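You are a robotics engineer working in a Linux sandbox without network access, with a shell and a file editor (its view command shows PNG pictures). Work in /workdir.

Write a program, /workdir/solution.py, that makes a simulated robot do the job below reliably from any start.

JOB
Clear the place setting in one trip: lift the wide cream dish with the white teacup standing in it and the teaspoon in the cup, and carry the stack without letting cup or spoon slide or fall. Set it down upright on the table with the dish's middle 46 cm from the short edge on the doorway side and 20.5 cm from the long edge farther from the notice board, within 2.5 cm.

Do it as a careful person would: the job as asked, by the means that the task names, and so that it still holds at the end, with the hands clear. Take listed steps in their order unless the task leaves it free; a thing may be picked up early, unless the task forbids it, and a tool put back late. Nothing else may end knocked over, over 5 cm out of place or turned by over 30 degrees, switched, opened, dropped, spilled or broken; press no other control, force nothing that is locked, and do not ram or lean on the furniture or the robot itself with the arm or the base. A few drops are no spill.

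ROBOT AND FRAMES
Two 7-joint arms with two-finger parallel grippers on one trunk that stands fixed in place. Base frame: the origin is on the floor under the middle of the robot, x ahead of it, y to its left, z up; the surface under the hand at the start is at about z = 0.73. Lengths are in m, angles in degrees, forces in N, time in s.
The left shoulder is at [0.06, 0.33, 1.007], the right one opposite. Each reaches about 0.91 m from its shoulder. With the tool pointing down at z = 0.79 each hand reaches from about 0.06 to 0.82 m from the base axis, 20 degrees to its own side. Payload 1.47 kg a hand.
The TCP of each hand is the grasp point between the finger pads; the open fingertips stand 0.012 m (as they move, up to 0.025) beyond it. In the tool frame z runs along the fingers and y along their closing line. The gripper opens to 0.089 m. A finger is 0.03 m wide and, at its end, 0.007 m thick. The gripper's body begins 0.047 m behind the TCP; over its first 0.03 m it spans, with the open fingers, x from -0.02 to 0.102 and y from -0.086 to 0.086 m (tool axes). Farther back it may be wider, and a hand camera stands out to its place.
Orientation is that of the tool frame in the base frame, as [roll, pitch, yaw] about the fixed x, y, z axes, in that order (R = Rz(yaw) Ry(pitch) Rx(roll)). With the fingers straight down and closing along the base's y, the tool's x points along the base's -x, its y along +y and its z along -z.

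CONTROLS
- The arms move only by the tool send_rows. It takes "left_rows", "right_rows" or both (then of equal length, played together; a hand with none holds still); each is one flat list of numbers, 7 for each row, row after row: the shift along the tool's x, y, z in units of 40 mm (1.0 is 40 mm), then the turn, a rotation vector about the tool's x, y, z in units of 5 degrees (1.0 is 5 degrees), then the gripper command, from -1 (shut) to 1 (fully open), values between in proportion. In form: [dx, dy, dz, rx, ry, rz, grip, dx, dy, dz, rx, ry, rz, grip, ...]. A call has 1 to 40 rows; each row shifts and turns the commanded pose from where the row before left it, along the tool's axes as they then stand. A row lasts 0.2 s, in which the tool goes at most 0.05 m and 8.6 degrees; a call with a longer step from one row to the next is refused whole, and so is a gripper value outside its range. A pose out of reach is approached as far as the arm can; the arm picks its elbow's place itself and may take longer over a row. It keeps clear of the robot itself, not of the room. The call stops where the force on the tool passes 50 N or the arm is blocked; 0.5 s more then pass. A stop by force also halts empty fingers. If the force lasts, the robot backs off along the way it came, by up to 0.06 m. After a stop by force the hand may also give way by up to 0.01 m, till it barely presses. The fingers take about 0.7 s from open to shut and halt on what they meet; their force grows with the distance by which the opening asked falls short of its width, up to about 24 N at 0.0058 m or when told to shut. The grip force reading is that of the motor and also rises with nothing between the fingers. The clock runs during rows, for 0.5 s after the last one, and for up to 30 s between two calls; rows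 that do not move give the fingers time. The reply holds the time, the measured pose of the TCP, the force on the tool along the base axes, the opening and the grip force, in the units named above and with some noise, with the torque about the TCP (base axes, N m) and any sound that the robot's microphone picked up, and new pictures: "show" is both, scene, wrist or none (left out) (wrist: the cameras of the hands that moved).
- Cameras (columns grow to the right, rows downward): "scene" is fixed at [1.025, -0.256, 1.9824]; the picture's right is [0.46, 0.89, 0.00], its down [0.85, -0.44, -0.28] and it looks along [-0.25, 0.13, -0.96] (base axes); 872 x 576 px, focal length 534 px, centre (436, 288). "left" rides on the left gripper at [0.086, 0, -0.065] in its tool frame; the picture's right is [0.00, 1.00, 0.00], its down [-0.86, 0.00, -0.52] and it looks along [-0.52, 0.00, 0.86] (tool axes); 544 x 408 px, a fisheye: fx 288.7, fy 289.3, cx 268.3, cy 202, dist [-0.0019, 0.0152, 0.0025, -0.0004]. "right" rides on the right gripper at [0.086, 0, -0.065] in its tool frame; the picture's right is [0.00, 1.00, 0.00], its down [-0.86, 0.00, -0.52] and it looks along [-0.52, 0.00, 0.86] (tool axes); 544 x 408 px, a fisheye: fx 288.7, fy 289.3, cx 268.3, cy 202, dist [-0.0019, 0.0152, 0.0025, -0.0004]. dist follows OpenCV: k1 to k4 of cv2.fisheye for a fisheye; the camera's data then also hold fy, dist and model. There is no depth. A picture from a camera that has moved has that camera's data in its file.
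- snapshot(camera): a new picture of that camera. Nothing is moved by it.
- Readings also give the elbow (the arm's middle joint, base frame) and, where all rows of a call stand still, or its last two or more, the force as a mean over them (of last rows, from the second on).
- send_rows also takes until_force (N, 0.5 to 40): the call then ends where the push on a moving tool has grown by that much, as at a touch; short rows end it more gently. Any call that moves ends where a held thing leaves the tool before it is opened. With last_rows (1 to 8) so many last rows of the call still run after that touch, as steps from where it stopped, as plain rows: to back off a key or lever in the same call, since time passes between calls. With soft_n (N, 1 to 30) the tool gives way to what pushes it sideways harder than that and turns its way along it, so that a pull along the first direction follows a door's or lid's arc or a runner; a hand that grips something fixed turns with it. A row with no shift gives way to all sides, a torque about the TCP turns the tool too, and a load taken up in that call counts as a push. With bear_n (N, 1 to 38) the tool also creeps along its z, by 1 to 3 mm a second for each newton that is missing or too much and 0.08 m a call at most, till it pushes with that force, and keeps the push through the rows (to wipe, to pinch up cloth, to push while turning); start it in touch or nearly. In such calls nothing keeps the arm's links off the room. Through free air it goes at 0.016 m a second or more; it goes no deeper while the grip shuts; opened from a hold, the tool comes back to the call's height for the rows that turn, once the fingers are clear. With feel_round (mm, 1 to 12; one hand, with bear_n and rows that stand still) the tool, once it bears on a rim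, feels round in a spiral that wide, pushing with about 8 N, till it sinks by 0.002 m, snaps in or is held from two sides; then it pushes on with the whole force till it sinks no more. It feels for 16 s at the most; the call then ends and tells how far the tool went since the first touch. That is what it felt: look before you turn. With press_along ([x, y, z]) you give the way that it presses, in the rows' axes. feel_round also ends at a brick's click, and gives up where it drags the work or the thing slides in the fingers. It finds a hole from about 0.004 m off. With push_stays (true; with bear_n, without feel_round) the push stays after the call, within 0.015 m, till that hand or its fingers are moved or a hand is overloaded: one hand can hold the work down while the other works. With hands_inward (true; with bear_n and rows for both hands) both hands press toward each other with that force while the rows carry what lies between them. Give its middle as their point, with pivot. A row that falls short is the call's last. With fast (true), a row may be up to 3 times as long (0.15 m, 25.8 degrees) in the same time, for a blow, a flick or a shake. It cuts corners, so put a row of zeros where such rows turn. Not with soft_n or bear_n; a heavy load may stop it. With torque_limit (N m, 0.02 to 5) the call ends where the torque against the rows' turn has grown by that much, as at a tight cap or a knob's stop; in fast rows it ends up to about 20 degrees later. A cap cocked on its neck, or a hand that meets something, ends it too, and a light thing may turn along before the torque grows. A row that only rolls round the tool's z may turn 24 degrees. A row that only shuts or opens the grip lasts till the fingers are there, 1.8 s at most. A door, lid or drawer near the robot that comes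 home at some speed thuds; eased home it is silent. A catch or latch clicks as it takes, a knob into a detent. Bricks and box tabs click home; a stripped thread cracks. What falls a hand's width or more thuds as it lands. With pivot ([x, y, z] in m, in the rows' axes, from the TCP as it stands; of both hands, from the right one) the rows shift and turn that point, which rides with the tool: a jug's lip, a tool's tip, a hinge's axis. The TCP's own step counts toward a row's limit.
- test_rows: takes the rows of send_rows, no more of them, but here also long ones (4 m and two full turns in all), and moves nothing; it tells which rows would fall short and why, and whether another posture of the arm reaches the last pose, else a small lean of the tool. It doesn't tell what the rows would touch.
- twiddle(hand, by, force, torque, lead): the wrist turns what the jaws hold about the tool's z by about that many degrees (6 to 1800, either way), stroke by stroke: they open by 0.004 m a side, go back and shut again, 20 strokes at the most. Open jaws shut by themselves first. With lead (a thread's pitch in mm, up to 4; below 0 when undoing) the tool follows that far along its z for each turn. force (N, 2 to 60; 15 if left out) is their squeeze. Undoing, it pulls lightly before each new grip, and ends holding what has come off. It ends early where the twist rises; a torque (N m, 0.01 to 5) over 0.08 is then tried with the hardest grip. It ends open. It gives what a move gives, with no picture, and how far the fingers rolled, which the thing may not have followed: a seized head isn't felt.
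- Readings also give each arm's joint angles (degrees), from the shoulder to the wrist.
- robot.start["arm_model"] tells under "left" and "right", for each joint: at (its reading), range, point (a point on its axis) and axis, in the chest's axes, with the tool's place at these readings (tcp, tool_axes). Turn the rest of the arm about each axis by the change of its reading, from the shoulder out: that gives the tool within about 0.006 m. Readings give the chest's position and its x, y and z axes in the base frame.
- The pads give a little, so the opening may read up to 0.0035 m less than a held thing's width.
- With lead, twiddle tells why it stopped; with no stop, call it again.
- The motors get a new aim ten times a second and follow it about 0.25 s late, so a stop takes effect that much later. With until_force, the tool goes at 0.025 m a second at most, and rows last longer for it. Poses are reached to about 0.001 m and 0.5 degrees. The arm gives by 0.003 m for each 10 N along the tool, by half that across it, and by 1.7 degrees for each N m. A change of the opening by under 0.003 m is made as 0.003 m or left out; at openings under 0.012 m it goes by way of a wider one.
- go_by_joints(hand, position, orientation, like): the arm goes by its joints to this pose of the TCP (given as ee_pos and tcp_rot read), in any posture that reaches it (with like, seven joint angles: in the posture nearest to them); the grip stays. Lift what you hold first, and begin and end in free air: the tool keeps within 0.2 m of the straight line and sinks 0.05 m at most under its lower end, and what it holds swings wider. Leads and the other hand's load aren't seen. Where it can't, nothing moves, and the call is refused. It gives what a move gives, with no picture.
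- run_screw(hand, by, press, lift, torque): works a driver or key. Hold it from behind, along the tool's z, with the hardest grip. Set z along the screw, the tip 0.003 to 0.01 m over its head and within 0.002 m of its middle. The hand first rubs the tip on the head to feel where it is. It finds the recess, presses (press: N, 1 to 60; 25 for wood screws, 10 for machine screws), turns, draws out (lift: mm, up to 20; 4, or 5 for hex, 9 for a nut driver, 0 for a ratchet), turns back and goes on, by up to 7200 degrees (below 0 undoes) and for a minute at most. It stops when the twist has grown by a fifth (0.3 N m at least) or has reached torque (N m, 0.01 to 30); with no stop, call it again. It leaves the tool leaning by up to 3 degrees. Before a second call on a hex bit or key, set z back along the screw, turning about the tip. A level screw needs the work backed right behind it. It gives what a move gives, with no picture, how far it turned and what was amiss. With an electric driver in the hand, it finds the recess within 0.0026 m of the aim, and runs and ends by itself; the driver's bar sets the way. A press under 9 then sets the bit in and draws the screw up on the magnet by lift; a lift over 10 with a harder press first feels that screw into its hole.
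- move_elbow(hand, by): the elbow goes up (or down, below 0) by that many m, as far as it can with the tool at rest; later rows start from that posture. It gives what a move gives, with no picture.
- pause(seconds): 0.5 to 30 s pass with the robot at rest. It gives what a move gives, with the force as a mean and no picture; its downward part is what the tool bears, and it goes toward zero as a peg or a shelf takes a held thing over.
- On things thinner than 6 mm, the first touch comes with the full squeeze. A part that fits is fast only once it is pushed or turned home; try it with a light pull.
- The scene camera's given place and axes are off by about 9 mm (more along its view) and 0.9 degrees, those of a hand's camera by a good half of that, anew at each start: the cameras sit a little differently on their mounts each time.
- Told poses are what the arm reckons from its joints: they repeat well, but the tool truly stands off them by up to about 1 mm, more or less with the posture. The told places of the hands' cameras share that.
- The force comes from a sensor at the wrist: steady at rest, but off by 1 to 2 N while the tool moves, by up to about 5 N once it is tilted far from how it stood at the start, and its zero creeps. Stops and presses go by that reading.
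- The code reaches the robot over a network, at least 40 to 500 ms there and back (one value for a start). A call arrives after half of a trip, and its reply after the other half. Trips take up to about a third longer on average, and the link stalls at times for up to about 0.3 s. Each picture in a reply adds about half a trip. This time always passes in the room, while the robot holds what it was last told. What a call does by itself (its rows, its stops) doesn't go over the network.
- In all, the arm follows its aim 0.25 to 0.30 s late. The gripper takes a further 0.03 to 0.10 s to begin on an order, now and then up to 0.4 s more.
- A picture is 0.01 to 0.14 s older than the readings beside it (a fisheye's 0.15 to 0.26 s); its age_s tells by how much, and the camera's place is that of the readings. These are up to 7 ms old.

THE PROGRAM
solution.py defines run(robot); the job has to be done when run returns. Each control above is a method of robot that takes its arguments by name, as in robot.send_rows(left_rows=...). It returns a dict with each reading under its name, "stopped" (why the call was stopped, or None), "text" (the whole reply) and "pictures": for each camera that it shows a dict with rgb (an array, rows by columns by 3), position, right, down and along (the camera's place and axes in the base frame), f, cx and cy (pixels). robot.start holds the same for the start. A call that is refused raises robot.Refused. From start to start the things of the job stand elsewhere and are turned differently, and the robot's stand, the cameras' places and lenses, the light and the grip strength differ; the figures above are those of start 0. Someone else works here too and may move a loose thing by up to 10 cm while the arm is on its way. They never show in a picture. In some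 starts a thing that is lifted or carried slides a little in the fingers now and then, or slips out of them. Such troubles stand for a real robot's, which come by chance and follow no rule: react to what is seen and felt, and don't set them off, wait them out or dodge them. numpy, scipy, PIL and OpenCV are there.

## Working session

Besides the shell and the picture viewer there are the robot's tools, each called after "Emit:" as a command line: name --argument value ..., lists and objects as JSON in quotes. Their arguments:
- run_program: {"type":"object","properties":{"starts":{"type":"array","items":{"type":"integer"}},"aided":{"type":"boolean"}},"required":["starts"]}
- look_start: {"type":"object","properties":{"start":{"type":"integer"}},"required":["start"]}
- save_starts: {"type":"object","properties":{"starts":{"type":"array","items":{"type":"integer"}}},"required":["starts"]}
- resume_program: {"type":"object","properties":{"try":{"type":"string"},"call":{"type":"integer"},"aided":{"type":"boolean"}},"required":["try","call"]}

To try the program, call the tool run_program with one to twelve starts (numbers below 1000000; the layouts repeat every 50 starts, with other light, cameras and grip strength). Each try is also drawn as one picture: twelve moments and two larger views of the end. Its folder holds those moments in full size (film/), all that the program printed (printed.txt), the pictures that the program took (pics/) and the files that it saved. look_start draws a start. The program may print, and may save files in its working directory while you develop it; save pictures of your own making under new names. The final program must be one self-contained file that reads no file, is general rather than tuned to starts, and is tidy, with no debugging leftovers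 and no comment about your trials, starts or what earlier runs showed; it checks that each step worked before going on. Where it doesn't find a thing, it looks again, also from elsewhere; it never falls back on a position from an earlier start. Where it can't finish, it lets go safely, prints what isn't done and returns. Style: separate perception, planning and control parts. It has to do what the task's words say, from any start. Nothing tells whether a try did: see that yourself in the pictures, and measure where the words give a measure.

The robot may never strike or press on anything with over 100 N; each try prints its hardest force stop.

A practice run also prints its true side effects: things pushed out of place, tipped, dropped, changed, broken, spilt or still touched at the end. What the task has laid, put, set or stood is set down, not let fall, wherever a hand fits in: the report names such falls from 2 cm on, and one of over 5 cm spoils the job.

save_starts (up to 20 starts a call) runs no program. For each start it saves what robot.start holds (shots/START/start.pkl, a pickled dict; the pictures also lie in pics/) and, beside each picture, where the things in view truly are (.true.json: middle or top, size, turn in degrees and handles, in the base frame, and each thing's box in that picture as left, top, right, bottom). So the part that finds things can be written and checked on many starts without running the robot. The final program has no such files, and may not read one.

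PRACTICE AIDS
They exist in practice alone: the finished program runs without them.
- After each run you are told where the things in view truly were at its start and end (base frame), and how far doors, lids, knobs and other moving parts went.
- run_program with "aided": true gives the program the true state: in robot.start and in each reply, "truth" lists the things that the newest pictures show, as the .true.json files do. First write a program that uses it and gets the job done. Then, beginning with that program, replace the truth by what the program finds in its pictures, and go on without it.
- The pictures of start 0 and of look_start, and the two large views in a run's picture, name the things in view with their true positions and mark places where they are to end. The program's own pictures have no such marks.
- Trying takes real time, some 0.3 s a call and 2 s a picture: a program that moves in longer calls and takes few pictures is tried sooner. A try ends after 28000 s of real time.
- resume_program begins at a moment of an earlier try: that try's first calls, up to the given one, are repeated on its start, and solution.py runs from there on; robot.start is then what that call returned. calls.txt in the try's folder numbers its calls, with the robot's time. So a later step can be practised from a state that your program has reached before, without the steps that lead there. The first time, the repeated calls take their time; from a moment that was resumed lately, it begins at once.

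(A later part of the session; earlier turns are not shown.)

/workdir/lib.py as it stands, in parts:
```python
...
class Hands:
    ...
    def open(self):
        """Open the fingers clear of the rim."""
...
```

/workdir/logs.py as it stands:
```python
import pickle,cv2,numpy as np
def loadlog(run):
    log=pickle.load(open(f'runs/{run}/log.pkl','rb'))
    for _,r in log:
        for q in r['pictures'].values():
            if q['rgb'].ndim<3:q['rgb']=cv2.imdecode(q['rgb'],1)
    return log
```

Emit:
run_program --starts '[109,153,160,162,165,201,203,205,212,215,164,156]'

```text
start 109: the program ran to its end; ended at 97 s after 36 calls; force stops 0; side effects: none; picture: runs/027_start109/film.png
truly, at the start (base frame, m): pasta bowl middle [0.531, 0.13, 0.752], turned -90.0 degrees; canteen table top top [0.705, -0.05, 0.73], turned -90.0 degrees; teaspoon middle [0.493, 0.13, 0.795], turned 0.0 degrees; teacup middle [0.531, 0.118, 0.767], turned -90.0 degrees; mug middle [0.55, -0.47, 0.777], turned 82.0 degrees
truly, at the end (base frame, m): pasta bowl middle [0.536, -0.192, 0.752], turned -99.0 degrees; canteen table top top [0.705, -0.05, 0.73], turned -90.0 degrees; teaspoon middle [0.499, -0.186, 0.794], turned -8.0 degrees; teacup middle [0.534, -0.204, 0.767], turned -99.0 degrees; mug middle [0.55, -0.47, 0.777], turned 82.0 degrees; tea towel middle [0.83, -0.249, 0.731], its own corners [[0.651, -0.436, 0.731], [0.951, -0.471, 0.731], [1.001, -0.071, 0.731], [0.702, -0.037, 0.731]], 100% lying open
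Done: the dish stands 0.2 cm from its place, with cup and spoon.

start 153: the program ran to its end; ended at 94 s after 36 calls; force stops 0; side effects: none; picture: runs/027_start153/film.png
truly, at the start (base frame, m): pasta bowl middle [0.681, 0.18, 0.752], turned -90.0 degrees; canteen table top top [0.755, 0.0, 0.73], turned -90.0 degrees; teaspoon middle [0.643, 0.18, 0.795], turned 0.0 degrees; teacup middle [0.681, 0.168, 0.767], turned -90.0 degrees; mug middle [0.6, -0.42, 0.777], turned 82.0 degrees
truly, at the end (base frame, m): pasta bowl middle [0.588, -0.139, 0.752], turned -96.0 degrees; canteen table top top [0.755, 0.0, 0.73], turned -90.0 degrees; teaspoon middle [0.557, -0.136, 0.791], turned -6.0 degrees; mug middle [0.6, -0.42, 0.777], turned 82.0 degrees; teacup middle [0.586, -0.151, 0.767], turned -96.0 degrees; tea towel middle [0.88, -0.199, 0.731], its own corners [[0.701, -0.386, 0.731], [1.001, -0.421, 0.731], [1.051, -0.021, 0.731], [0.752, 0.013, 0.731]], 100% lying open
Done: the dish stands 0.2 cm from its place, with cup and spoon.

start 160: the program ran to its end; ended at 81 s after 36 calls; force stops 0; side effects: none; picture: runs/027_start160/film.png
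truly, at the start (base frame, m): pasta bowl middle [0.55, 0.217, 0.752], turned -90.0 degrees; canteen table top top [0.655, 0.0, 0.73], turned -90.0 degrees; teaspoon middle [0.512, 0.217, 0.795], turned 0.0 degrees; teacup middle [0.55, 0.205, 0.767], turned -90.0 degrees; mug middle [0.5, -0.42, 0.777], turned 82.0 degrees
truly, at the end (base frame, m): pasta bowl middle [0.486, -0.137, 0.752], turned -98.0 degrees; canteen table top top [0.655, 0.0, 0.73], turned -90.0 degrees; teaspoon middle [0.449, -0.132, 0.794], turned -8.0 degrees; teacup middle [0.484, -0.149, 0.767], turned -98.0 degrees; mug middle [0.5, -0.42, 0.777], turned 82.0 degrees; tea towel middle [0.78, -0.199, 0.731], its own corners [[0.601, -0.386, 0.731], [0.901, -0.42, 0.731], [0.951, -0.021, 0.731], [0.652, 0.014, 0.731]], 100% lying open
Done: the dish stands 0.1 cm from its place, with cup and spoon.

start 162: the program ran to its end; ended at 85 s after 36 calls; force stops 0; side effects: none; picture: runs/027_start162/film.png
truly, at the start (base frame, m): pasta bowl middle [0.514, 0.18, 0.752], turned -90.0 degrees; canteen table top top [0.705, 0.0, 0.73], turned -90.0 degrees; teaspoon middle [0.476, 0.18, 0.795], turned 0.0 degrees; teacup middle [0.514, 0.168, 0.767], turned -90.0 degrees; mug middle [0.55, -0.42, 0.777], turned 82.0 degrees
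truly, at the end (base frame, m): pasta bowl middle [0.535, -0.139, 0.752], turned -98.0 degrees; canteen table top top [0.705, 0.0, 0.73], turned -90.0 degrees; teaspoon middle [0.498, -0.134, 0.794], turned -7.0 degrees; teacup middle [0.533, -0.15, 0.767], turned -97.0 degrees; mug middle [0.55, -0.42, 0.777], turned 82.0 degrees; tea towel middle [0.83, -0.199, 0.731], its own corners [[0.651, -0.386, 0.731], [0.951, -0.421, 0.731], [1.001, -0.021, 0.731], [0.702, 0.013, 0.731]], 100% lying open
Done: the dish stands 0.1 cm from its place, with cup and spoon.

start 165: the program ran to its end; ended at 103 s after 34 calls; force stops 0; side effects: none; picture: runs/027_start165/film.png
truly, at the start (base frame, m): pasta bowl middle [0.443, 0.13, 0.752], turned -90.0 degrees; canteen table top top [0.705, -0.05, 0.73], turned -90.0 degrees; teaspoon middle [0.405, 0.13, 0.795], turned 0.0 degrees; teacup middle [0.443, 0.118, 0.767], turned -90.0 degrees; mug middle [0.55, -0.47, 0.777], turned 82.0 degrees
truly, at the end (base frame, m): pasta bowl middle [0.535, -0.192, 0.752], turned -108.0 degrees; canteen table top top [0.705, -0.05, 0.73], turned -90.0 degrees; teaspoon middle [0.505, -0.183, 0.791], turned -18.0 degrees; teacup middle [0.531, -0.204, 0.767], turned -108.0 degrees; mug middle [0.55, -0.47, 0.777], turned 82.0 degrees; tea towel middle [0.83, -0.249, 0.731], its own corners [[0.651, -0.436, 0.731], [0.951, -0.471, 0.731], [1.001, -0.071, 0.731], [0.702, -0.037, 0.731]], 100% lying open
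Done: the dish stands 0.4 cm from its place, with cup and spoon.

start 201: the program ran to its end; ended at 86 s after 36 calls; force stops 0; side effects: none; picture: runs/027_start201/film.png
truly, at the start (base frame, m): pasta bowl middle [0.526, 0.23, 0.752], turned -90.0 degrees; canteen table top top [0.755, 0.05, 0.73], turned -90.0 degrees; teaspoon middle [0.489, 0.23, 0.795], turned 0.0 degrees; teacup middle [0.526, 0.218, 0.767], turned -90.0 degrees; mug middle [0.6, -0.37, 0.777], turned 82.0 degrees
truly, at the end (base frame, m): pasta bowl middle [0.586, -0.086, 0.752], turned -98.0 degrees; canteen table top top [0.755, 0.05, 0.73], turned -90.0 degrees; mug middle [0.6, -0.37, 0.777], turned 82.0 degrees; teaspoon middle [0.555, -0.082, 0.791], turned -8.0 degrees; teacup middle [0.585, -0.098, 0.767], turned -98.0 degrees; tea towel middle [0.88, -0.149, 0.731], its own corners [[0.701, -0.336, 0.731], [1.001, -0.371, 0.731], [1.051, 0.029, 0.731], [0.752, 0.063, 0.731]], 100% lying open
Done: the dish stands 0.2 cm from its place, with cup and spoon.

start 203: the program ran to its end; ended at 90 s after 37 calls; force stops 0; side effects: none; picture: runs/027_start203/film.png
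truly, at the start (base frame, m): pasta bowl middle [0.681, 0.18, 0.752], turned -90.0 degrees; canteen table top top [0.755, 0.0, 0.73], turned -90.0 degrees; teaspoon middle [0.643, 0.18, 0.795], turned 0.0 degrees; teacup middle [0.681, 0.168, 0.767], turned -90.0 degrees
truly, at the end (base frame, m): pasta bowl middle [0.585, -0.14, 0.752], turned -97.0 degrees; canteen table top top [0.755, 0.0, 0.73], turned -90.0 degrees; teaspoon middle [0.548, -0.135, 0.794], turned -7.0 degrees; teacup middle [0.583, -0.152, 0.767], turned -97.0 degrees; mug middle [0.6, -0.42, 0.777], turned 82.0 degrees; tea towel middle [0.88, -0.199, 0.731], its own corners [[0.701, -0.386, 0.731], [1.001, -0.421, 0.731], [1.051, -0.021, 0.731], [0.752, 0.013, 0.731]], 100% lying open
Done: the dish stands 0.2 cm from its place, with cup and spoon.

start 205: the program ran to its end; ended at 88 s after 36 calls; force stops 0; side effects: none; picture: runs/027_start205/film.png
truly, at the start (base frame, m): pasta bowl middle [0.641, 0.23, 0.752], turned -90.0 degrees; canteen table top top [0.705, 0.05, 0.73], turned -90.0 degrees; teaspoon middle [0.603, 0.23, 0.795], turned 0.0 degrees; teacup middle [0.641, 0.218, 0.767], turned -90.0 degrees; mug middle [0.55, -0.37, 0.777], turned 82.0 degrees
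truly, at the end (base frame, m): pasta bowl middle [0.535, -0.088, 0.752], turned -113.0 degrees; canteen table top top [0.705, 0.05, 0.73], turned -90.0 degrees; teaspoon middle [0.501, -0.073, 0.794], turned -23.0 degrees; teacup middle [0.53, -0.099, 0.767], turned -113.0 degrees; mug middle [0.55, -0.37, 0.777], turned 82.0 degrees; tea towel middle [0.83, -0.149, 0.731], its own corners [[0.651, -0.336, 0.731], [0.951, -0.37, 0.731], [1.001, 0.029, 0.731], [0.702, 0.064, 0.731]], 100% lying open
Done: the dish stands 0.1 cm from its place, with cup and spoon.

start 212: the program ran to its end; ended at 84 s after 37 calls; force stops 0; side effects: none; picture: runs/027_start212/film.png
truly, at the start (base frame, m): pasta bowl middle [0.514, 0.18, 0.752], turned -90.0 degrees; canteen table top top [0.705, 0.0, 0.73], turned -90.0 degrees; teaspoon middle [0.476, 0.18, 0.795], turned 0.0 degrees; teacup middle [0.514, 0.168, 0.767], turned -90.0 degrees
truly, at the end (base frame, m): pasta bowl middle [0.535, -0.138, 0.752], turned -99.0 degrees; canteen table top top [0.705, 0.0, 0.73], turned -90.0 degrees; teaspoon middle [0.499, -0.133, 0.794], turned -8.0 degrees; teacup middle [0.534, -0.15, 0.767], turned -99.0 degrees; mug middle [0.55, -0.42, 0.777], turned 82.0 degrees; tea towel middle [0.83, -0.199, 0.731], its own corners [[0.651, -0.386, 0.731], [0.951, -0.421, 0.731], [1.001, -0.021, 0.731], [0.702, 0.013, 0.731]], 100% lying open
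Done: the dish stands 0.1 cm from its place, with cup and spoon.

start 215: the program ran to its end; ended at 97 s after 36 calls; force stops 0; side effects: none; picture: runs/027_start215/film.png
truly, at the start (base frame, m): pasta bowl middle [0.443, 0.13, 0.752], turned -90.0 degrees; canteen table top top [0.705, -0.05, 0.73], turned -90.0 degrees; mug middle [0.55, -0.47, 0.777], turned 82.0 degrees; teaspoon middle [0.405, 0.13, 0.795], turned 0.0 degrees; teacup middle [0.443, 0.118, 0.767], turned -90.0 degrees; tea towel middle [0.83, -0.249, 0.731], its own corners [[0.651, -0.436, 0.731], [0.951, -0.47, 0.731], [1.001, -0.071, 0.731], [0.702, -0.036, 0.731]], 100% lying open
truly, at the end (base frame, m): pasta bowl middle [0.536, -0.187, 0.752], turned -106.0 degrees; canteen table top top [0.705, -0.05, 0.73], turned -90.0 degrees; teaspoon middle [0.501, -0.177, 0.794], turned -16.0 degrees; teacup middle [0.533, -0.198, 0.767], turned -106.0 degrees; mug middle [0.55, -0.47, 0.777], turned 82.0 degrees; tea towel middle [0.83, -0.249, 0.731], its own corners [[0.651, -0.436, 0.731], [0.951, -0.47, 0.731], [1.001, -0.071, 0.731], [0.702, -0.036, 0.731]], 100% lying open
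Done: the dish stands 0.1 cm from its place, with cup and spoon.

start 164: the program ran to its end; ended at 93 s after 37 calls; force stops 0; side effects: none; picture: runs/027_start164/film.png
truly, at the start (base frame, m): pasta bowl middle [0.65, 0.324, 0.752], turned -90.0 degrees; canteen table top top [0.755, 0.05, 0.73], turned -90.0 degrees; mug middle [0.6, -0.37, 0.777], turned 82.0 degrees; teaspoon middle [0.612, 0.324, 0.795], turned 0.0 degrees; teacup middle [0.65, 0.312, 0.767], turned -90.0 degrees
truly, at the end (base frame, m): pasta bowl middle [0.584, -0.089, 0.752], turned -107.0 degrees; canteen table top top [0.755, 0.05, 0.73], turned -90.0 degrees; teaspoon middle [0.548, -0.078, 0.794], turned -16.0 degrees; teacup middle [0.58, -0.1, 0.767], turned -107.0 degrees; mug middle [0.6, -0.37, 0.777], turned 82.0 degrees; tea towel middle [0.88, -0.149, 0.731], its own corners [[0.701, -0.336, 0.731], [1.001, -0.37, 0.731], [1.051, 0.029, 0.731], [0.752, 0.064, 0.731]], 100% lying open
Done: the dish stands 0.1 cm from its place, with cup and spoon.

start 156: the program ran to its end; ended at 87 s after 36 calls; force stops 0; side effects: none; picture: runs/027_start156/film.png
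truly, at the start (base frame, m): pasta bowl middle [0.709, 0.13, 0.752], turned -90.0 degrees; canteen table top top [0.755, -0.05, 0.73], turned -90.0 degrees
truly, at the end (base frame, m): pasta bowl middle [0.587, -0.189, 0.752], turned -105.0 degrees; canteen table top top [0.755, -0.05, 0.73], turned -90.0 degrees; teaspoon middle [0.551, -0.179, 0.794], turned -15.0 degrees; teacup middle [0.584, -0.2, 0.767], turned -105.0 degrees; mug middle [0.6, -0.47, 0.777], turned 82.0 degrees; tea towel middle [0.88, -0.249, 0.731], its own corners [[0.701, -0.436, 0.731], [1.001, -0.471, 0.731], [1.051, -0.071, 0.731], [0.752, -0.037, 0.731]], 100% lying open
Done: the dish stands 0.2 cm from its place, with cup and spoon.
```

```bash
cd /workdir && cat > m1.py <<'E'
import glob,re,sys,numpy as np
for d in sorted(sum([glob.glob('runs/%s*'%a) for a in sys.argv[1:]],[])):
    L=[l for l in open(d+'/trace.txt')]
    P=lambda l:[(np.array(eval(a)),np.array(eval(b)),float(c)) for a,b,c in re.findall(r'\| [lr] (\[.*?\]) F(\[.*?\]) w(-?[\d.]+)',l)]
    k=[i for i,l in enumerate(L) if 'pinch/shut' in l]
    if not k: print(d,'no pinch'); continue
    k=k[0]; e=-sum(h[1][2] for h in P(L[k-1]))
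    B=[P(l) for l in L if 'carry/bear' in l]
    W=[-sum(h[1][2] for h in b)-e for b in B]
    w=np.array([[h[2] for h in b] for b in B])
    S=[P(l) for l in L if 'set_down' in l]
    ws=min(min(h[2] for h in s) for s in S)
    print('%-13s shut %s carry w %.1f..%.1f setdown w %.1f  weight %.1f..%.1f  side %.0f  n_set %d stops %d'%(d[5:],[h[2] for h in P(L[k])],w.min(),w.max(),ws,min(W),max(W),max(np.linalg.norm(h[1][:2]) for b in B for h in b),len(S),sum('stopped' in l for l in L)))
E
python3 m1.py 024 027; OMP_NUM_THREADS=1 OPENBLAS_NUM_THREADS=1 python3 p13.py 0 1 027 | cut -c1-125
```

```text
024_start100  shut [9.3, 10.9] carry w 8.3..11.5 setdown w 6.7  weight 6.7..7.4  side 7  n_set 4 stops 0
024_start101  shut [9.9, 9.5] carry w 7.6..9.9 setdown w 8.0  weight 6.4..7.4  side 11  n_set 3 stops 0
024_start102  shut [9.5, 9.2] carry w 9.5..9.9 setdown w 9.2  weight 6.1..6.9  side 5  n_set 4 stops 0
024_start103  shut [11.2, 10.0] carry w 10.4..11.2 setdown w 10.4  weight 6.4..7.2  side 7  n_set 4 stops 0
024_start105  shut [9.6, 9.3] carry w 9.3..9.9 setdown w 9.3  weight 7.3..7.8  side 8  n_set 4 stops 0
024_start107  shut [9.6, 9.9] carry w 9.6..10.5 setdown w 9.6  weight 6.6..7.5  side 5  n_set 3 stops 0
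runs/024_start109 no pinch
024_start110  shut [10.0, 10.8] carry w 10.0..10.8 setdown w 9.6  weight 6.2..6.9  side 10  n_set 3 stops 0
024_start115  shut [10.3, 9.2] carry w 8.7..10.3 setdown w 8.7  weight 6.7..7.3  side 8  n_set 4 stops 0
024_start116  shut [10.0, 10.0] carry w 10.0..10.4 setdown w 10.0  weight 6.3..6.9  side 8  n_set 3 stops 0
024_start118  shut [10.9, 9.9] carry w 8.3..14.0 setdown w 8.3  weight 6.4..7.0  side 13  n_set 3 stops 0
024_start119  shut [9.9, 9.9] carry w 7.5..10.7 setdown w 8.1  weight 6.4..6.7  side 12  n_set 3 stops 0
027_start109  shut [10.4, 10.4] carry w 9.2..10.8 setdown w 8.8  weight 7.1..7.4  side 8  n_set 4 stops 0
027_start153  shut [11.2, 10.0] carry w 5.6..11.2 setdown w 5.3  weight 6.6..7.3  side 14  n_set 4 stops 0
027_start156  shut [10.5, 10.9] carry w 10.5..11.6 setdown w 10.5  weight 6.5..7.0  side 5  n_set 4 stops 0
027_start160  shut [9.2, 11.5] carry w 9.2..11.5 setdown w 9.2  weight 7.2..7.7  side 10  n_set 4 stops 0
027_start162  shut [10.3, 10.8] carry w 10.0..11.5 setdown w 10.3  weight 6.3..6.9  side 7  n_set 4 stops 0
027_start164  shut [10.7, 9.6] carry w 9.6..11.3 setdown w 9.6  weight 6.5..6.9  side 7  n_set 4 stops 0
027_start165  shut [9.7, 9.7] carry w 8.0..9.9 setdown w 7.6  weight 6.7..7.4  side 9  n_set 2 stops 0
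027_start201  shut [9.5, 10.1] carry w 8.5..10.4 setdown w 7.2  weight 3.0..7.0  side 10  n_set 4 stops 0
027_start203  shut [11.6, 9.9] carry w 9.9..11.6 setdown w 9.5  weight 6.9..7.4  side 8  n_set 5 stops 0
027_start205  shut [9.6, 11.3] carry w 10.1..11.3 setdown w 9.6  weight 6.6..7.4  side 7  n_set 4 stops 0
027_start212  shut [10.0, 10.7] carry w 8.5..11.1 setdown w 8.1  weight 6.6..7.3  side 10  n_set 5 stops 0
027_start215  shut [10.3, 9.1] carry w 9.1..10.3 setdown w 9.1  weight 7.2..7.7  side 6  n_set 4 stops 0
027_start109   obs 557+  0 d0  1.4 g0  2.2 g1  2.6 |  1.4 69/72/72 |  1.4 70/69/66 |  1.3 72/44/27 |  1.3 68/23/12 sc [-5.3 1
027_start153   obs 605+  0 d0  0.1 g0  0.3 g1  1.7 |  1.1 72/72/65 |  0.9 72/69/66 |  1.0 72/40/41 |  1.5 72/15/40 sc [ 2.8  
027_start156   obs 633+  0 d0  2.5 g0  2.3 g1  1.1 |  1.5 72/72/64 |  1.3 72/61/66 |  1.8 72/47/46 |  1.8 72/22/35 sc [  3.6 
027_start160   obs 582+  0 d0  8.2 g0  9.4 g1  4.3 |  2.1 72/72/72 |  2.6 72/68/69 |  3.1 72/42/16 |  2.7 72/11/ 7 sc [-3.1  
027_start162   obs 604+  0 d0  0.6 g0  1.9 g1  1.8 |  0.8 72/72/72 |  0.5 72/69/63 |  0.4 72/40/24 |  0.6 71/16/14 sc [-6.8  
027_start164   obs 494+  0 d0  2.5 g0  2.3 g1  2.4 |  1.1 72/72/66 |  1.1 72/69/67 |  1.2 72/50/36 |  1.1 71/24/32 sc [ 0.8  
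027_start165   obs 526+  0 d0  2.5 g0  2.0 g1  3.1 |  1.4 71/72/62 |  1.3 70/69/56 |  1.0 72/51/36 |  1.2 68/32/25 sc [-1.3  
027_start201   obs 532+  0 d0  2.6 g0  2.4 g1  2.7 |  1.5 72/72/67 |  1.5 72/69/59 |  1.8 72/55/38 |  1.9 72/41/12 sc [-3.8 -
027_start203   obs 554+  0 d0  0.5 g0  0.4 g1  1.6 |  2.0 70/72/65 |  1.9 69/69/66 |  1.7 72/52/29 |  1.7 68/25/30 sc [-6.   
027_start205   obs 551+  0 d0  1.3 g0  0.6 g1  3.6 |  1.5 72/72/72 |  1.0 72/69/69 |  2.9 72/53/29 |  2.9 72/42/ 5 sc [ 0.7  
027_start212   obs 544+  0 d0  3.0 g0  2.9 g1  2.1 |  1.0 72/72/72 |  1.1 72/69/62 |  1.5 72/52/21 |  1.2 72/22/10 sc [-0.2 -
027_start215   obs 562+  0 d0  3.7 g0  2.3 g1  1.4 |  2.0 72/72/64 |  2.1 72/69/57 |  2.2 72/52/35 |  2.1 72/25/24 sc [ 14.3 
```

```bash
cd /workdir && cat src/4_job.py; python3 - <<'E'
import ast,re
src=open('lib.py').read(); t=ast.parse(src)
names=[n.id for n in ast.walk(t) if isinstance(n,ast.Name) and isinstance(n.ctx,ast.Store) and n.id.isupper()]
names+=[n.name for n in ast.walk(t) if isinstance(n,(ast.FunctionDef,ast.ClassDef))]
names+=[a.asname or a.name for n in ast.walk(t) if isinstance(n,(ast.Import,ast.ImportFrom)) for a in n.names]
print('unused:',[n for n in set(names) if len(re.findall(r'\b%s\b'%n,src))<2])
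print('max line',max(map(len,src.splitlines())),'lines',len(src.splitlines()))
E
```

```text
# ======================================================================================
# The job
# ======================================================================================

ATTEMPTS, PLANS_TRIED = 5, 4
SAME_PLACE = 0.015                # a dish seen farther than this from before has been moved
NEAR_ENOUGH = TOLERANCE - 0.007   # leaves room for the error of seeing
CUP_PLAY = 0.015                  # a cup seen farther than this from the dish's middle has slid
LEAST_WEIGHT, NO_WEIGHT = 3.0, 1.0
CARRY_SPEED, LIFT_SPEED, CARRY_LEG = 0.04, 0.015, 0.13

# The way from hovering to the rim: height, distance drawn off, speed, and the force that stops it.
APPROACH = [(0.07, STAND_OFF, 0.1, {}),
            (0.0, STAND_OFF, 0.025, {"until_force": 4}),
            (0.0, 0.0, 0.025, {"until_force": 4})]


class Job:
    """The steps of the job, each of which checks its own outcome."""

    def __init__(self, robot):
        self.hands, self.sight = Hands(robot), Sight()
        self.arms = {hand: Arm(robot.start, hand) for hand in HANDS}
        self.easy_postures = self.hands.postures()
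        self.dish = self.plan = None
        self.empty_load = 0.0
        self.lowered = self.round_rim = self.placed = False

    def goal(self):
        return self.sight.table.place(FROM_LONG_EDGE, FROM_SHORT_EDGE)

    def off_goal(self):
        return np.linalg.norm(self.dish - self.goal())

    def weight(self):
        return self.hands.load() - self.empty_load

    def look(self):
        return self.sight.views(self.hands.look())

    def attempt(self, number):
        """Bring the stack from wherever it stands to the goal, and see that it is there."""
        self.hover(self.survey(number))
        if self.off_goal() > NEAR_ENOUGH:
            self.approach()
            self.pinch()
            self.carry()
            self.let_go()
        self.inspect()

    def survey(self, number):
        """Find the table and the dish; gives the places where other things stand."""
        looks = []
        for poses in survey_poses(number):
            self.hands.swing(poses, self.easy_postures)
            looks.append(self.look())
        obstacles = self.sight.survey(looks)
        self.dish = self.sight.dish(looks[-1])
        return obstacles

    def hover(self, obstacles):
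        """Bring the hands beside and above the dish, by the first plan that the robot can follow."""
        for plan in plan_carry(self.arms, self.dish, self.goal(), obstacles)[:PLANS_TRIED]:
            first, *rest = map(plan.poses, route(plan.start, plan.goal))
            try:
                self.hands.swing(first, plan.postures)
            except self.hands.robot.Refused:
                continue
            if self.hands.can_follow(rest):
                self.plan = plan
                return
        raise Trouble("the hands cannot take the dish from where it stands to its place")

    def confirm_dish(self, views):
        """Make sure that the dish still stands where it was."""
        before, self.dish = self.dish, self.sight.dish(views)
        if np.linalg.norm(self.dish - before) > SAME_PLACE:
            raise Trouble("the dish is no longer seen where it stood")

    def approach(self):
        """Slide the open fingers over and under the rim, with a look before and after each step."""
        self.hands.opening = RIM_OPENING
        views = self.look()
        self.sight.learn_from(views)
        self.confirm_dish(views)
        for lift, back, speed, limits in APPROACH:
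            self.plan = replace(self.plan, start=replace(self.plan.start, middle=self.dish))
            self.lowered, self.round_rim = True, back == 0
            self.hands.move(self.plan.poses(replace(self.plan.start, lift=lift, back=back)), speed, **limits)
            self.confirm_dish(self.look())

    def pinch(self):
        """Shut both hands on the rim and lean them inward."""
        self.empty_load = self.hands.load()
        self.hands.shut()
        if not self.hands.pinching():
            raise Trouble("the fingers did not get the rim")
        self.hands.glide(self.plan.poses(replace(self.plan.start, press=PRESS)), 0.004)

    def bear(self, before, after, speed):
        """Take the held dish from one stage to another, and feel that it is still well held."""
        distance = np.linalg.norm([*(after.middle - before.middle), after.lift - before.lift,
                                   DISH_RADIUS * (after.heading - before.heading)])
        if self.hands.follow([self.plan.poses(before.toward(after, share)) for share in eased(distance / speed)]):
            raise Trouble(f"the carry was stopped ({self.hands.reading['stopped']})")
        if not self.hands.pinching():
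            raise Trouble("the rim is slipping from the fingers")
        if self.weight() < LEAST_WEIGHT:
            raise Trouble("the hands do not bear the dish")

    def carry(self):
        """Lift the dish, take it over the goal in short legs, and make up for any slide in the hold."""
        start = replace(self.plan.start, lift=CARRY_HEIGHT, press=PRESS)
        goal = replace(start, middle=self.goal(), heading=self.plan.goal.heading)
        self.bear(replace(start, lift=0.0), start, LIFT_SPEED)
        legs = int(np.linalg.norm(goal.middle - start.middle) / CARRY_LEG) + 1
        for leg in range(legs):
            self.bear(start.toward(goal, leg / legs), start.toward(goal, (leg + 1) / legs), CARRY_SPEED)
        seen = find_dish(self.look(), self.sight.table, self.plan.lift(self.hands.poses()))
        if seen is not None and np.linalg.norm(goal.middle - seen) < TOLERANCE:
            self.bear(goal, replace(goal, middle=2 * goal.middle - seen), 0.005)

    def set_down(self):
        """Lower the hands until the table has taken the weight; the last bit goes in small steps."""
        touched = False
        for _ in range(10):
            lift = self.plan.lift(self.hands.poses())
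            if (touched or lift < 0.01) and self.weight() < NO_WEIGHT:
                return
            if lift > 0.007:
                touched = self.hands.glide(self.hands.shifted((0.004 - lift) * UP), LIFT_SPEED, until_force=12)
            else:
                self.hands.glide(self.hands.shifted(-0.002 * UP), 0.003)

    def let_go(self):
        """From any point of the job: set down what is held, open, and draw the hands clear."""
        if self.hands.opening < RIM_OPENING:
            self.set_down()
            self.hands.relax()
            self.set_down()
            self.hands.open()
        if self.round_rim:
            self.hands.move(self.hands.shifted(back=STAND_OFF), 0.04)
            self.round_rim = False
        if self.lowered:
            self.hands.move(self.hands.shifted((HOVER + 0.03 - self.plan.lift(self.hands.aim)) * UP), 0.1)
            self.lowered = False

    def inspect(self):
        """See that the dish stands in its place, with the cup in it and the spoon in the cup."""
        views = self.look()
        self.dish = self.sight.dish(views)
        self.placed = self.off_goal() <= NEAR_ENOUGH
        if not self.placed:
            raise Trouble(f"the dish stands {100 * self.off_goal():.1f} cm from its place")
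        cup = find_cup(views, self.dish)
        if cup is None or np.linalg.norm(cup - self.dish) > CUP_PLAY:
            raise Trouble("the cup is not seen standing in the middle of the dish")
        if not spoon_leans_in(views, cup):
            raise Trouble("the spoon is not seen in the cup")


def run(robot):
    job = Job(robot)
    for number in range(ATTEMPTS):
        try:
            job.attempt(number)
            print(f"Done: the dish stands {100 * job.off_goal():.1f} cm from its place, with cup and spoon.")
            return
        except (Trouble, robot.Refused) as trouble:
            print(f"Attempt {number + 1}: {trouble}.")
        try:
            job.let_go()
        except (Trouble, robot.Refused) as trouble:
            print(f"Not done: the hands are not clear of the dish: {trouble}.")
            break
    print("Not done: the dish is in its place, but cup and spoon are not seen as they should be." if job.placed
          else "Not done: the dish is not seen in its place.")
unused: []
max line 115 lines 963
```

```bash
cd /workdir && cat build.sh && cat src/0_head.py src/3_ctrl.py src/4_job.py
```

```text
cat src/0_head.py src/1_perc.py src/2_plan.py src/3_ctrl.py src/4_job.py > lib.py
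if [ "$1" = dev ]; then cat lib.py dev_wrap.py > solution.py; fi
if [ "$1" = final ]; then cp lib.py solution.py; fi
"""Carry the dish, with the cup and spoon in it, to its place on the table.

Both hands pinch the dish's rim on opposite sides and move as one, so the stack stays
level.  The file has four parts: perception, planning, control and the job itself.
Lengths are in m, angles in radians, forces in N; places are in the base frame.
"""
from dataclasses import dataclass, replace
from itertools import product

import cv2
import numpy as np
from scipy.optimize import least_squares
from scipy.spatial import cKDTree
from scipy.spatial.transform import Rotation

HANDS = ("left", "right")
UP = np.array([0.0, 0.0, 1.0])

# The robot faces the notice board across the table, with the doorway on its right.  So the
# job's two edges are the ones that meet at the table's near right corner.
FROM_LONG_EDGE = 0.205
FROM_SHORT_EDGE = 0.46
TOLERANCE = 0.025

# Sizes of the things; heights count from the table top.
TABLE_Z = 0.73
TABLE_SIZE = np.array([0.75, 1.2])
DISH_RADIUS, RIM_HEIGHT, LIP_RADIUS = 0.116, 0.045, 0.002
CUP_RADIUS, CUP_HEIGHT = 0.042, 0.067
OBSTACLE_HEIGHT = 0.10


class Trouble(Exception):
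    """A step did not work; the message tells what was seen or felt."""


def turned(angle):
    """Rotation matrix about the vertical."""
    return Rotation.from_rotvec(angle * UP).as_matrix()


def on_table(xy, height=0.0):
    """Points (..., 3) at a height over the table top."""
    xy = np.asarray(xy, float)
    return np.concatenate([xy, np.full(xy.shape[:-1] + (1,), TABLE_Z + height)], axis=-1)


# ======================================================================================
# Control
# ======================================================================================

ROW_TIME, MAX_ROWS = 0.2, 40
FULL_OPENING, RIM_OPENING = 0.089, 0.033
RIM_WIDTHS = (0.0055, 0.018)      # what the fingers read with enough of the rim between them
FINGER_STEP = 0.0035              # fingers that creep shut do not jolt the spoon
TURN_SPEED = np.radians(25)


def eased(duration):
    """Shares of the way, row by row, for a move that starts and ends softly."""
    time = np.linspace(0, 1, int(np.clip(np.ceil(duration / ROW_TIME), 2, MAX_ROWS)) + 1)[1:]
    return time * time * (3 - 2 * time)


class Hands:
    """Moves both hands together, and keeps their aim and their latest readings.

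    A pose is a pair of the TCP's place and the tool's axes; poses come as dicts by hand."""

    def __init__(self, robot):
        self.robot = robot
        self.reading = robot.start
        self.aim = self.poses()
        self.opening = FULL_OPENING

    def poses(self):
        return {hand: (np.array(self.reading[f"{hand}_ee_pos"]),
                       Rotation.from_euler("xyz", self.reading[f"{hand}_tcp_rot"], degrees=True).as_matrix())
                for hand in HANDS}

    def postures(self):
        return {hand: np.radians(self.reading[f"{hand}_joint angles"]) for hand in HANDS}

    def widths(self):
        return np.array([self.reading[f"{hand}_grip_width"] for hand in HANDS])

    def pinching(self):
        """Whether both hands have the rim well between their shut fingers."""
        return RIM_WIDTHS[0] < self.widths().min() and self.widths().max() < RIM_WIDTHS[1]

    def load(self):
        """The downward force that both hands read together."""
        return -sum(self.reading[f"{hand}_wrist_force"][2] for hand in HANDS)

    def miss(self, targets):
        """How far the worse hand is from its target."""
        return max(np.linalg.norm(place - targets[hand][0]) for hand, (place, _) in self.poses().items())

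    def rows(self, path, openings=None):
        """Arguments for send_rows that lead from the aim through a list of poses."""
        rows = {f"{hand}_rows": [] for hand in HANDS}
        for before, after, opening in zip([self.aim, *path], path, openings or [self.opening] * len(path)):
            for hand, (place, frame) in before.items():
                shift = frame.T @ (after[hand][0] - place) / 0.04
                turn = Rotation.from_matrix(frame.T @ after[hand][1]).as_rotvec(degrees=True) / 5
                rows[f"{hand}_rows"] += [*shift.tolist(), *turn.tolist(), 2 * opening / FULL_OPENING - 1]
        return rows

    def can_follow(self, path):
        """Ask the robot whether it could follow a path from where it stands."""
        return self.robot.test_rows(**self.rows(path))["text"].startswith("every row is in reach")

    def follow(self, path, openings=None, **options):
        """Play a path; gives the reason if it was stopped."""
        self.reading = self.robot.send_rows(**self.rows(path, openings), **options)
        self.aim = self.poses() if self.reading["stopped"] else path[-1]
        return self.reading["stopped"]

    def glide(self, targets, speed, **options):
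        """Take the aim straight to poses; gives the reason if it was stopped."""
        steps = {hand: (targets[hand][0] - place, Rotation.from_matrix(targets[hand][1] @ frame.T).as_rotvec())
                 for hand, (place, frame) in self.aim.items()}
        duration = max(max(np.linalg.norm(shift) / speed, np.linalg.norm(turn) / TURN_SPEED)
                       for shift, turn in steps.values())
        return self.follow([{hand: (self.aim[hand][0] + share * shift,
                                    Rotation.from_rotvec(share * turn).as_matrix() @ self.aim[hand][1])
                             for hand, (shift, turn) in steps.items()} for share in eased(duration)], **options)

    def shifted(self, by=(0, 0, 0), back=0.0):
        """The aim, shifted and drawn back along the fingers."""
        return {hand: (place + by - back * frame[:, 2], frame) for hand, (place, frame) in self.aim.items()}

    def move(self, targets, speed, **options):
        """Move empty hands straight to poses, and make sure that they get there."""
        for allowed in (0.003, 0.006):
            if self.glide(targets, speed, **options):
                raise Trouble(f"a hand was stopped on its way ({self.reading['stopped']})")
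            if self.miss(targets) < allowed:
                return
            self.aim = self.poses()
        raise Trouble("a hand did not get where it was sent")

    def swing(self, targets, postures):
        """Go by the joints through free air, one arm after the other."""
        for hand, (place, frame) in targets.items():
            self.reading = self.robot.go_by_joints(
                hand=hand, position=place.tolist(), like=np.degrees(postures[hand]).tolist(),
                orientation=Rotation.from_matrix(frame).as_euler("xyz", degrees=True).tolist())
            self.aim = self.poses()
            if self.reading["stopped"]:
                raise Trouble(f"the {hand} arm was stopped on its way ({self.reading['stopped']})")
        if self.miss(targets) > 0.01:
            raise Trouble("an arm did not get where it was sent")

    def shut(self):
        """Shut the fingers in small steps."""
        openings = np.repeat([*np.arange(self.opening, FINGER_STEP, -FINGER_STEP)[1:], 0], 2).tolist()
        self.opening = 0.0
        self.follow([self.aim] * len(openings), openings)

    def relax(self):
        """Take the strain off the arms, so that they do not spring when the fingers open."""
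        self.glide(self.poses(), 0.005)

    def open(self):
        """Open the fingers clear of the rim."""
        self.opening = RIM_OPENING
        for _ in range(3):
            self.follow([self.aim] * 4)
            if self.widths().min() > RIM_OPENING - 0.004:
                return
        raise Trouble("the fingers did not open")

    def look(self):
        """Stand still for steady readings and new pictures from all cameras."""
        self.follow([self.aim] * 2, show="both")
        return self.reading["pictures"]


# ======================================================================================
# The job
# ======================================================================================

ATTEMPTS, PLANS_TRIED = 5, 4
SAME_PLACE = 0.015                # a dish seen farther than this from before has been moved
NEAR_ENOUGH = TOLERANCE - 0.007   # leaves room for the error of seeing
CUP_PLAY = 0.015                  # a cup seen farther than this from the dish's middle has slid
LEAST_WEIGHT, NO_WEIGHT = 3.0, 1.0
CARRY_SPEED, LIFT_SPEED, CARRY_LEG = 0.04, 0.015, 0.13

# The way from hovering to the rim: height, distance drawn off, speed, and the force that stops it.
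APPROACH = [(0.07, STAND_OFF, 0.1, {}),
            (0.0, STAND_OFF, 0.025, {"until_force": 4}),
            (0.0, 0.0, 0.025, {"until_force": 4})]


class Job:
    """The steps of the job, each of which checks its own outcome."""

    def __init__(self, robot):
        self.hands, self.sight = Hands(robot), Sight()
        self.arms = {hand: Arm(robot.start, hand) for hand in HANDS}
        self.easy_postures = self.hands.postures()
        self.dish = self.plan = None
        self.empty_load = 0.0
        self.lowered = self.round_rim = self.placed = False

    def goal(self):
        return self.sight.table.place(FROM_LONG_EDGE, FROM_SHORT_EDGE)

    def off_goal(self):
        return np.linalg.norm(self.dish - self.goal())

    def weight(self):
        return self.hands.load() - self.empty_load

    def look(self):
        return self.sight.views(self.hands.look())

    def attempt(self, number):
        """Bring the stack from wherever it stands to the goal, and see that it is there."""
        self.hover(self.survey(number))
        if self.off_goal() > NEAR_ENOUGH:
            self.approach()
            self.pinch()
            self.carry()
            self.let_go()
        self.inspect()

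    def survey(self, number):
        """Find the table and the dish; gives the places where other things stand."""
        looks = []
        for poses in survey_poses(number):
            self.hands.swing(poses, self.easy_postures)
            looks.append(self.look())
        obstacles = self.sight.survey(looks)
        self.dish = self.sight.dish(looks[-1])
        return obstacles

    def hover(self, obstacles):
        """Bring the hands beside and above the dish, by the first plan that the robot can follow."""
        for plan in plan_carry(self.arms, self.dish, self.goal(), obstacles)[:PLANS_TRIED]:
            first, *rest = map(plan.poses, route(plan.start, plan.goal))
            try:
                self.hands.swing(first, plan.postures)
            except self.hands.robot.Refused:
                continue
            if self.hands.can_follow(rest):
                self.plan = plan
                return
        raise Trouble("the hands cannot take the dish from where it stands to its place")

    def confirm_dish(self, views):
        """Make sure that the dish still stands where it was."""
        before, self.dish = self.dish, self.sight.dish(views)
        if np.linalg.norm(self.dish - before) > SAME_PLACE:
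            raise Trouble("the dish is no longer seen where it stood")

    def approach(self):
        """Slide the open fingers over and under the rim, with a look before and after each step."""
        self.hands.opening = RIM_OPENING
        views = self.look()
        self.sight.learn_from(views)
        self.confirm_dish(views)
        for lift, back, speed, limits in APPROACH:
            self.plan = replace(self.plan, start=replace(self.plan.start, middle=self.dish))
            self.lowered, self.round_rim = True, back == 0
            self.hands.move(self.plan.poses(replace(self.plan.start, lift=lift, back=back)), speed, **limits)
            self.confirm_dish(self.look())

    def pinch(self):
        """Shut both hands on the rim and lean them inward."""
        self.empty_load = self.hands.load()
        self.hands.shut()
        if not self.hands.pinching():
            raise Trouble("the fingers did not get the rim")
        self.hands.glide(self.plan.poses(replace(self.plan.start, press=PRESS)), 0.004)

    def bear(self, before, after, speed):
        """Take the held dish from one stage to another, and feel that it is still well held."""
        distance = np.linalg.norm([*(after.middle - before.middle), after.lift - before.lift,
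                                   DISH_RADIUS * (after.heading - before.heading)])
        if self.hands.follow([self.plan.poses(before.toward(after, share)) for share in eased(distance / speed)]):
            raise Trouble(f"the carry was stopped ({self.hands.reading['stopped']})")
        if not self.hands.pinching():
            raise Trouble("the rim is slipping from the fingers")
        if self.weight() < LEAST_WEIGHT:
            raise Trouble("the hands do not bear the dish")

    def carry(self):
        """Lift the dish, take it over the goal in short legs, and make up for any slide in the hold."""
        start = replace(self.plan.start, lift=CARRY_HEIGHT, press=PRESS)
        goal = replace(start, middle=self.goal(), heading=self.plan.goal.heading)
        self.bear(replace(start, lift=0.0), start, LIFT_SPEED)
        legs = int(np.linalg.norm(goal.middle - start.middle) / CARRY_LEG) + 1
        for leg in range(legs):
            self.bear(start.toward(goal, leg / legs), start.toward(goal, (leg + 1) / legs), CARRY_SPEED)
        seen = find_dish(self.look(), self.sight.table, self.plan.lift(self.hands.poses()))
        if seen is not None and np.linalg.norm(goal.middle - seen) < TOLERANCE:
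            self.bear(goal, replace(goal, middle=2 * goal.middle - seen), 0.005)

    def set_down(self):
        """Lower the hands until the table has taken the weight; the last bit goes in small steps."""
        touched = False
        for _ in range(10):
            lift = self.plan.lift(self.hands.poses())
            if (touched or lift < 0.01) and self.weight() < NO_WEIGHT:
                return
            if lift > 0.007:
                touched = self.hands.glide(self.hands.shifted((0.004 - lift) * UP), LIFT_SPEED, until_force=12)
            else:
                self.hands.glide(self.hands.shifted(-0.002 * UP), 0.003)

    def let_go(self):
        """From any point of the job: set down what is held, open, and draw the hands clear."""
        if self.hands.opening < RIM_OPENING:
            self.set_down()
            self.hands.relax()
            self.set_down()
            self.hands.open()
        if self.round_rim:
            self.hands.move(self.hands.shifted(back=STAND_OFF), 0.04)
            self.round_rim = False
        if self.lowered:
            self.hands.move(self.hands.shifted((HOVER + 0.03 - self.plan.lift(self.hands.aim)) * UP), 0.1)
            self.lowered = False

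    def inspect(self):
        """See that the dish stands in its place, with the cup in it and the spoon in the cup."""
        views = self.look()
        self.dish = self.sight.dish(views)
        self.placed = self.off_goal() <= NEAR_ENOUGH
        if not self.placed:
            raise Trouble(f"the dish stands {100 * self.off_goal():.1f} cm from its place")
        cup = find_cup(views, self.dish)
        if cup is None or np.linalg.norm(cup - self.dish) > CUP_PLAY:
            raise Trouble("the cup is not seen standing in the middle of the dish")
        if not spoon_leans_in(views, cup):
            raise Trouble("the spoon is not seen in the cup")


def run(robot):
    job = Job(robot)
    for number in range(ATTEMPTS):
        try:
            job.attempt(number)
            print(f"Done: the dish stands {100 * job.off_goal():.1f} cm from its place, with cup and spoon.")
            return
        except (Trouble, robot.Refused) as trouble:
            print(f"Attempt {number + 1}: {trouble}.")
        try:
            job.let_go()
        except (Trouble, robot.Refused) as trouble:
            print(f"Not done: the hands are not clear of the dish: {trouble}.")
            break
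    print("Not done: the dish is in its place, but cup and spoon are not seen as they should be." if job.placed
          else "Not done: the dish is not seen in its place.")
```

```bash
cd /workdir && cat runs/027_start201/trace.txt | cut -c1-220; cat runs/027_start201/printed.txt
```

```text
survey/swing                   t1.9 | l [0.45, 0.1609, 1.0804] F[0.1, -0.1, -0.2] w88.7 | r [0.4504, -0.1064, 0.993] F[0.3, -0.1, 0.1] w88.7  
survey/swing                   t3.0 | l [0.4501, 0.1608, 1.0803] F[0.1, -0.1, -0.1] w88.7 | r [0.4505, -0.1602, 1.0801] F[-0.2, 0.0, 0.0] w88.7  
survey/look/look               t4.7 | l [0.45, 0.1598, 1.08] F[0.1, 0.0, -0.1] w88.7 | r [0.4499, -0.1597, 1.0801] F[0.1, 0.1, 0.2] w88.7  
survey/swing                   t7.8 | l [0.599, 0.4201, 1.1203] F[0.3, -0.1, -0.2] w88.7 | r [0.4501, -0.1599, 1.0799] F[0.3, 0.2, 0.1] w88.7  
survey/swing                   t9.4 | l [0.5994, 0.4197, 1.1201] F[0.2, 0.0, 0.4] w88.7 | r [0.5301, -0.5015, 1.1207] F[0.3, 0.0, 0.0] w88.7  
survey/look/look               t10.4 | l [0.5991, 0.4201, 1.1202] F[0.2, -0.1, -0.1] w88.7 | r [0.5298, -0.4998, 1.1204] F[0.0, 0.1, -0.3] w88.7  
survey/swing                   t12.6 | l [0.379, 0.2499, 1.1204] F[-0.2, -0.1, 0.3] w88.7 | r [0.5298, -0.5, 1.1203] F[-0.1, 0.2, -0.1] w88.7  
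survey/swing                   t14.2 | l [0.3798, 0.2502, 1.1204] F[0.1, -0.1, 0.3] w88.7 | r [0.3794, -0.3597, 1.1198] F[0.2, 0.3, -0.1] w88.7  
survey/look/look               t15.9 | l [0.3804, 0.25, 1.1201] F[0.6, -0.4, 0.1] w88.7 | r [0.3799, -0.3597, 1.1201] F[0.1, 0.4, -0.1] w88.7  
hover/swing                    t23.8 | l [0.5647, 0.3858, 0.9766] F[-4.2, 1.6, -0.3] w88.7 | r [0.3801, -0.3596, 1.1201] F[0.3, 0.4, -0.2] w88.7  
hover/swing                    t30.5 | l [0.5647, 0.3858, 0.9766] F[-4.4, 1.8, -0.4] w88.7 | r [0.492, 0.0747, 0.9768] F[-2.0, 0.3, 0.6] w88.7  
approach/look/look             t31.9 | l [0.5646, 0.3858, 0.9766] F[-4.4, 1.7, -0.2] w32.8 | r [0.4929, 0.0749, 0.9768] F[-2.0, 0.6, 0.8] w32.4  
approach/move/glide            t34.9 | l [0.5632, 0.3853, 0.8762] F[-4.1, 1.7, -0.1] w32.8 | r [0.4924, 0.0749, 0.8768] F[-2.0, 0.1, 0.6] w32.4  
approach/look/look             t35.9 | l [0.5633, 0.3853, 0.8766] F[-4.1, 1.5, 0.1] w32.8 | r [0.4922, 0.0748, 0.8768] F[-1.9, 0.3, 0.8] w32.4  
approach/move/glide            t40.2 | l [0.5635, 0.3851, 0.8071] F[-4.3, 1.5, -0.4] w32.8 | r [0.4923, 0.0741, 0.8069] F[-1.6, 0.3, 0.9] w32.4  
approach/look/look             t41.2 | l [0.5634, 0.3851, 0.8072] F[-3.9, 1.7, -0.3] w32.8 | r [0.4922, 0.0741, 0.8071] F[-1.6, 0.4, 0.6] w32.4  
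approach/move/glide            t44.8 | l [0.553, 0.339, 0.7797] F[-4.3, 1.7, -0.3] w32.8 | r [0.503, 0.1208, 0.7791] F[-1.8, 0.4, 0.6] w32.4  
approach/look/look             t45.8 | l [0.553, 0.3392, 0.7797] F[-4.3, 1.8, -0.2] w32.8 | r [0.503, 0.1207, 0.779] F[-1.8, 0.6, 0.7] w32.4  
pinch/shut                     t50.6 | l [0.5526, 0.3392, 0.78] F[-3.2, 2.9, -0.3] w9.5 | r [0.5032, 0.1209, 0.7796] F[-3.2, -0.8, 2.5] w10.1  
pinch/glide                    t52.6 | l [0.5527, 0.3394, 0.7801] F[-2.7, 9.2, -0.2] w9.5 | r [0.5035, 0.1211, 0.7796] F[-7.1, -8.3, 6.1] w10.1  
carry/bear                     t56.0 | l [0.5526, 0.3393, 0.8185] F[-1.2, 8.6, -4.4] w9.2 | r [0.5037, 0.1211, 0.8154] F[-5.2, -5.4, -2.1] w10.4  
carry/bear                     t59.4 | l [0.5775, 0.2315, 0.8181] F[-1.2, 8.1, -0.2] w9.5 | r [0.5182, 0.0159, 0.8159] F[-4.7, -5.4, -2.3] w10.1  
carry/bear                     t62.8 | l [0.603, 0.1239, 0.8184] F[-1.5, 7.4, -0.5] w9.2 | r [0.5331, -0.0885, 0.8158] F[-4.9, -4.5, -2.7] w10.1  
carry/bear                     t66.2 | l [0.6279, 0.0185, 0.8183] F[-1.2, 9.4, -0.4] w9.2 | r [0.548, -0.1951, 0.8156] F[-4.4, -6.8, -3.0] w8.5  
carry/look/look                t67.2 | l [0.6278, 0.0184, 0.8182] F[-1.3, 9.1, -0.3] w9.2 | r [0.5479, -0.1952, 0.8156] F[-4.4, -6.7, -2.9] w8.5  
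carry/bear                     t68.7 | l [0.6283, 0.0155, 0.8178] F[-1.2, 9.7, -0.4] w9.2 | r [0.5479, -0.1985, 0.8153] F[-4.2, -6.8, -3.0] w8.5  
let_go/set_down/glide          t71.7 | l [0.6282, 0.0166, 0.7856] F[-0.3, 10.2, -0.3] w8.8 | r [0.5464, -0.1991, 0.7814] F[-5.0, -8.1, -3.9] w7.6  
let_go/set_down/glide          t73.0 | l [0.6282, 0.0162, 0.7847] F[-0.8, 10.3, -0.3] w8.8 | r [0.5463, -0.1994, 0.7801] F[-5.3, -7.7, -1.8] w7.6  
let_go/set_down/glide          t74.4 | l [0.6282, 0.0163, 0.7844] F[-1.5, 10.8, 0.7] w8.8 | r [0.5463, -0.1994, 0.7801] F[-7.1, -8.3, 2.6] w7.6  
let_go/relax/glide             t76.8 | l [0.6281, 0.0161, 0.7858] F[-3.6, 2.7, -0.5] w7.9 | r [0.5464, -0.1999, 0.7795] F[-1.8, 0.5, 0.0] w7.6  
let_go/set_down/glide          t78.2 | l [0.6282, 0.0164, 0.7848] F[-3.8, 2.6, 1.8] w7.9 | r [0.5465, -0.1998, 0.7797] F[-3.3, 0.0, 5.4] w7.2  
let_go/open                    t80.2 | l [0.6286, 0.0161, 0.783] F[-4.3, 1.6, -0.7] w32.8 | r [0.5465, -0.1999, 0.7799] F[-1.6, 1.0, 1.0] w32.8  
let_go/move/glide              t82.2 | l [0.6458, 0.0608, 0.8101] F[-3.8, 1.9, -0.8] w32.8 | r [0.5293, -0.2445, 0.8051] F[-1.4, 0.9, 0.9] w32.8  
let_go/move/glide              t84.6 | l [0.6458, 0.0612, 0.9822] F[-4.1, 1.6, -0.4] w32.8 | r [0.5289, -0.2449, 0.977] F[-1.3, 0.8, 1.1] w32.8  
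inspect/look/look              t85.6 | l [0.6456, 0.0612, 0.9821] F[-3.9, 1.8, -0.5] w32.8 | r [0.5288, -0.2446, 0.9765] F[-1.2, 0.8, 1.0] w32.8  
Done: the dish stands 0.2 cm from its place, with cup and spoon.
```

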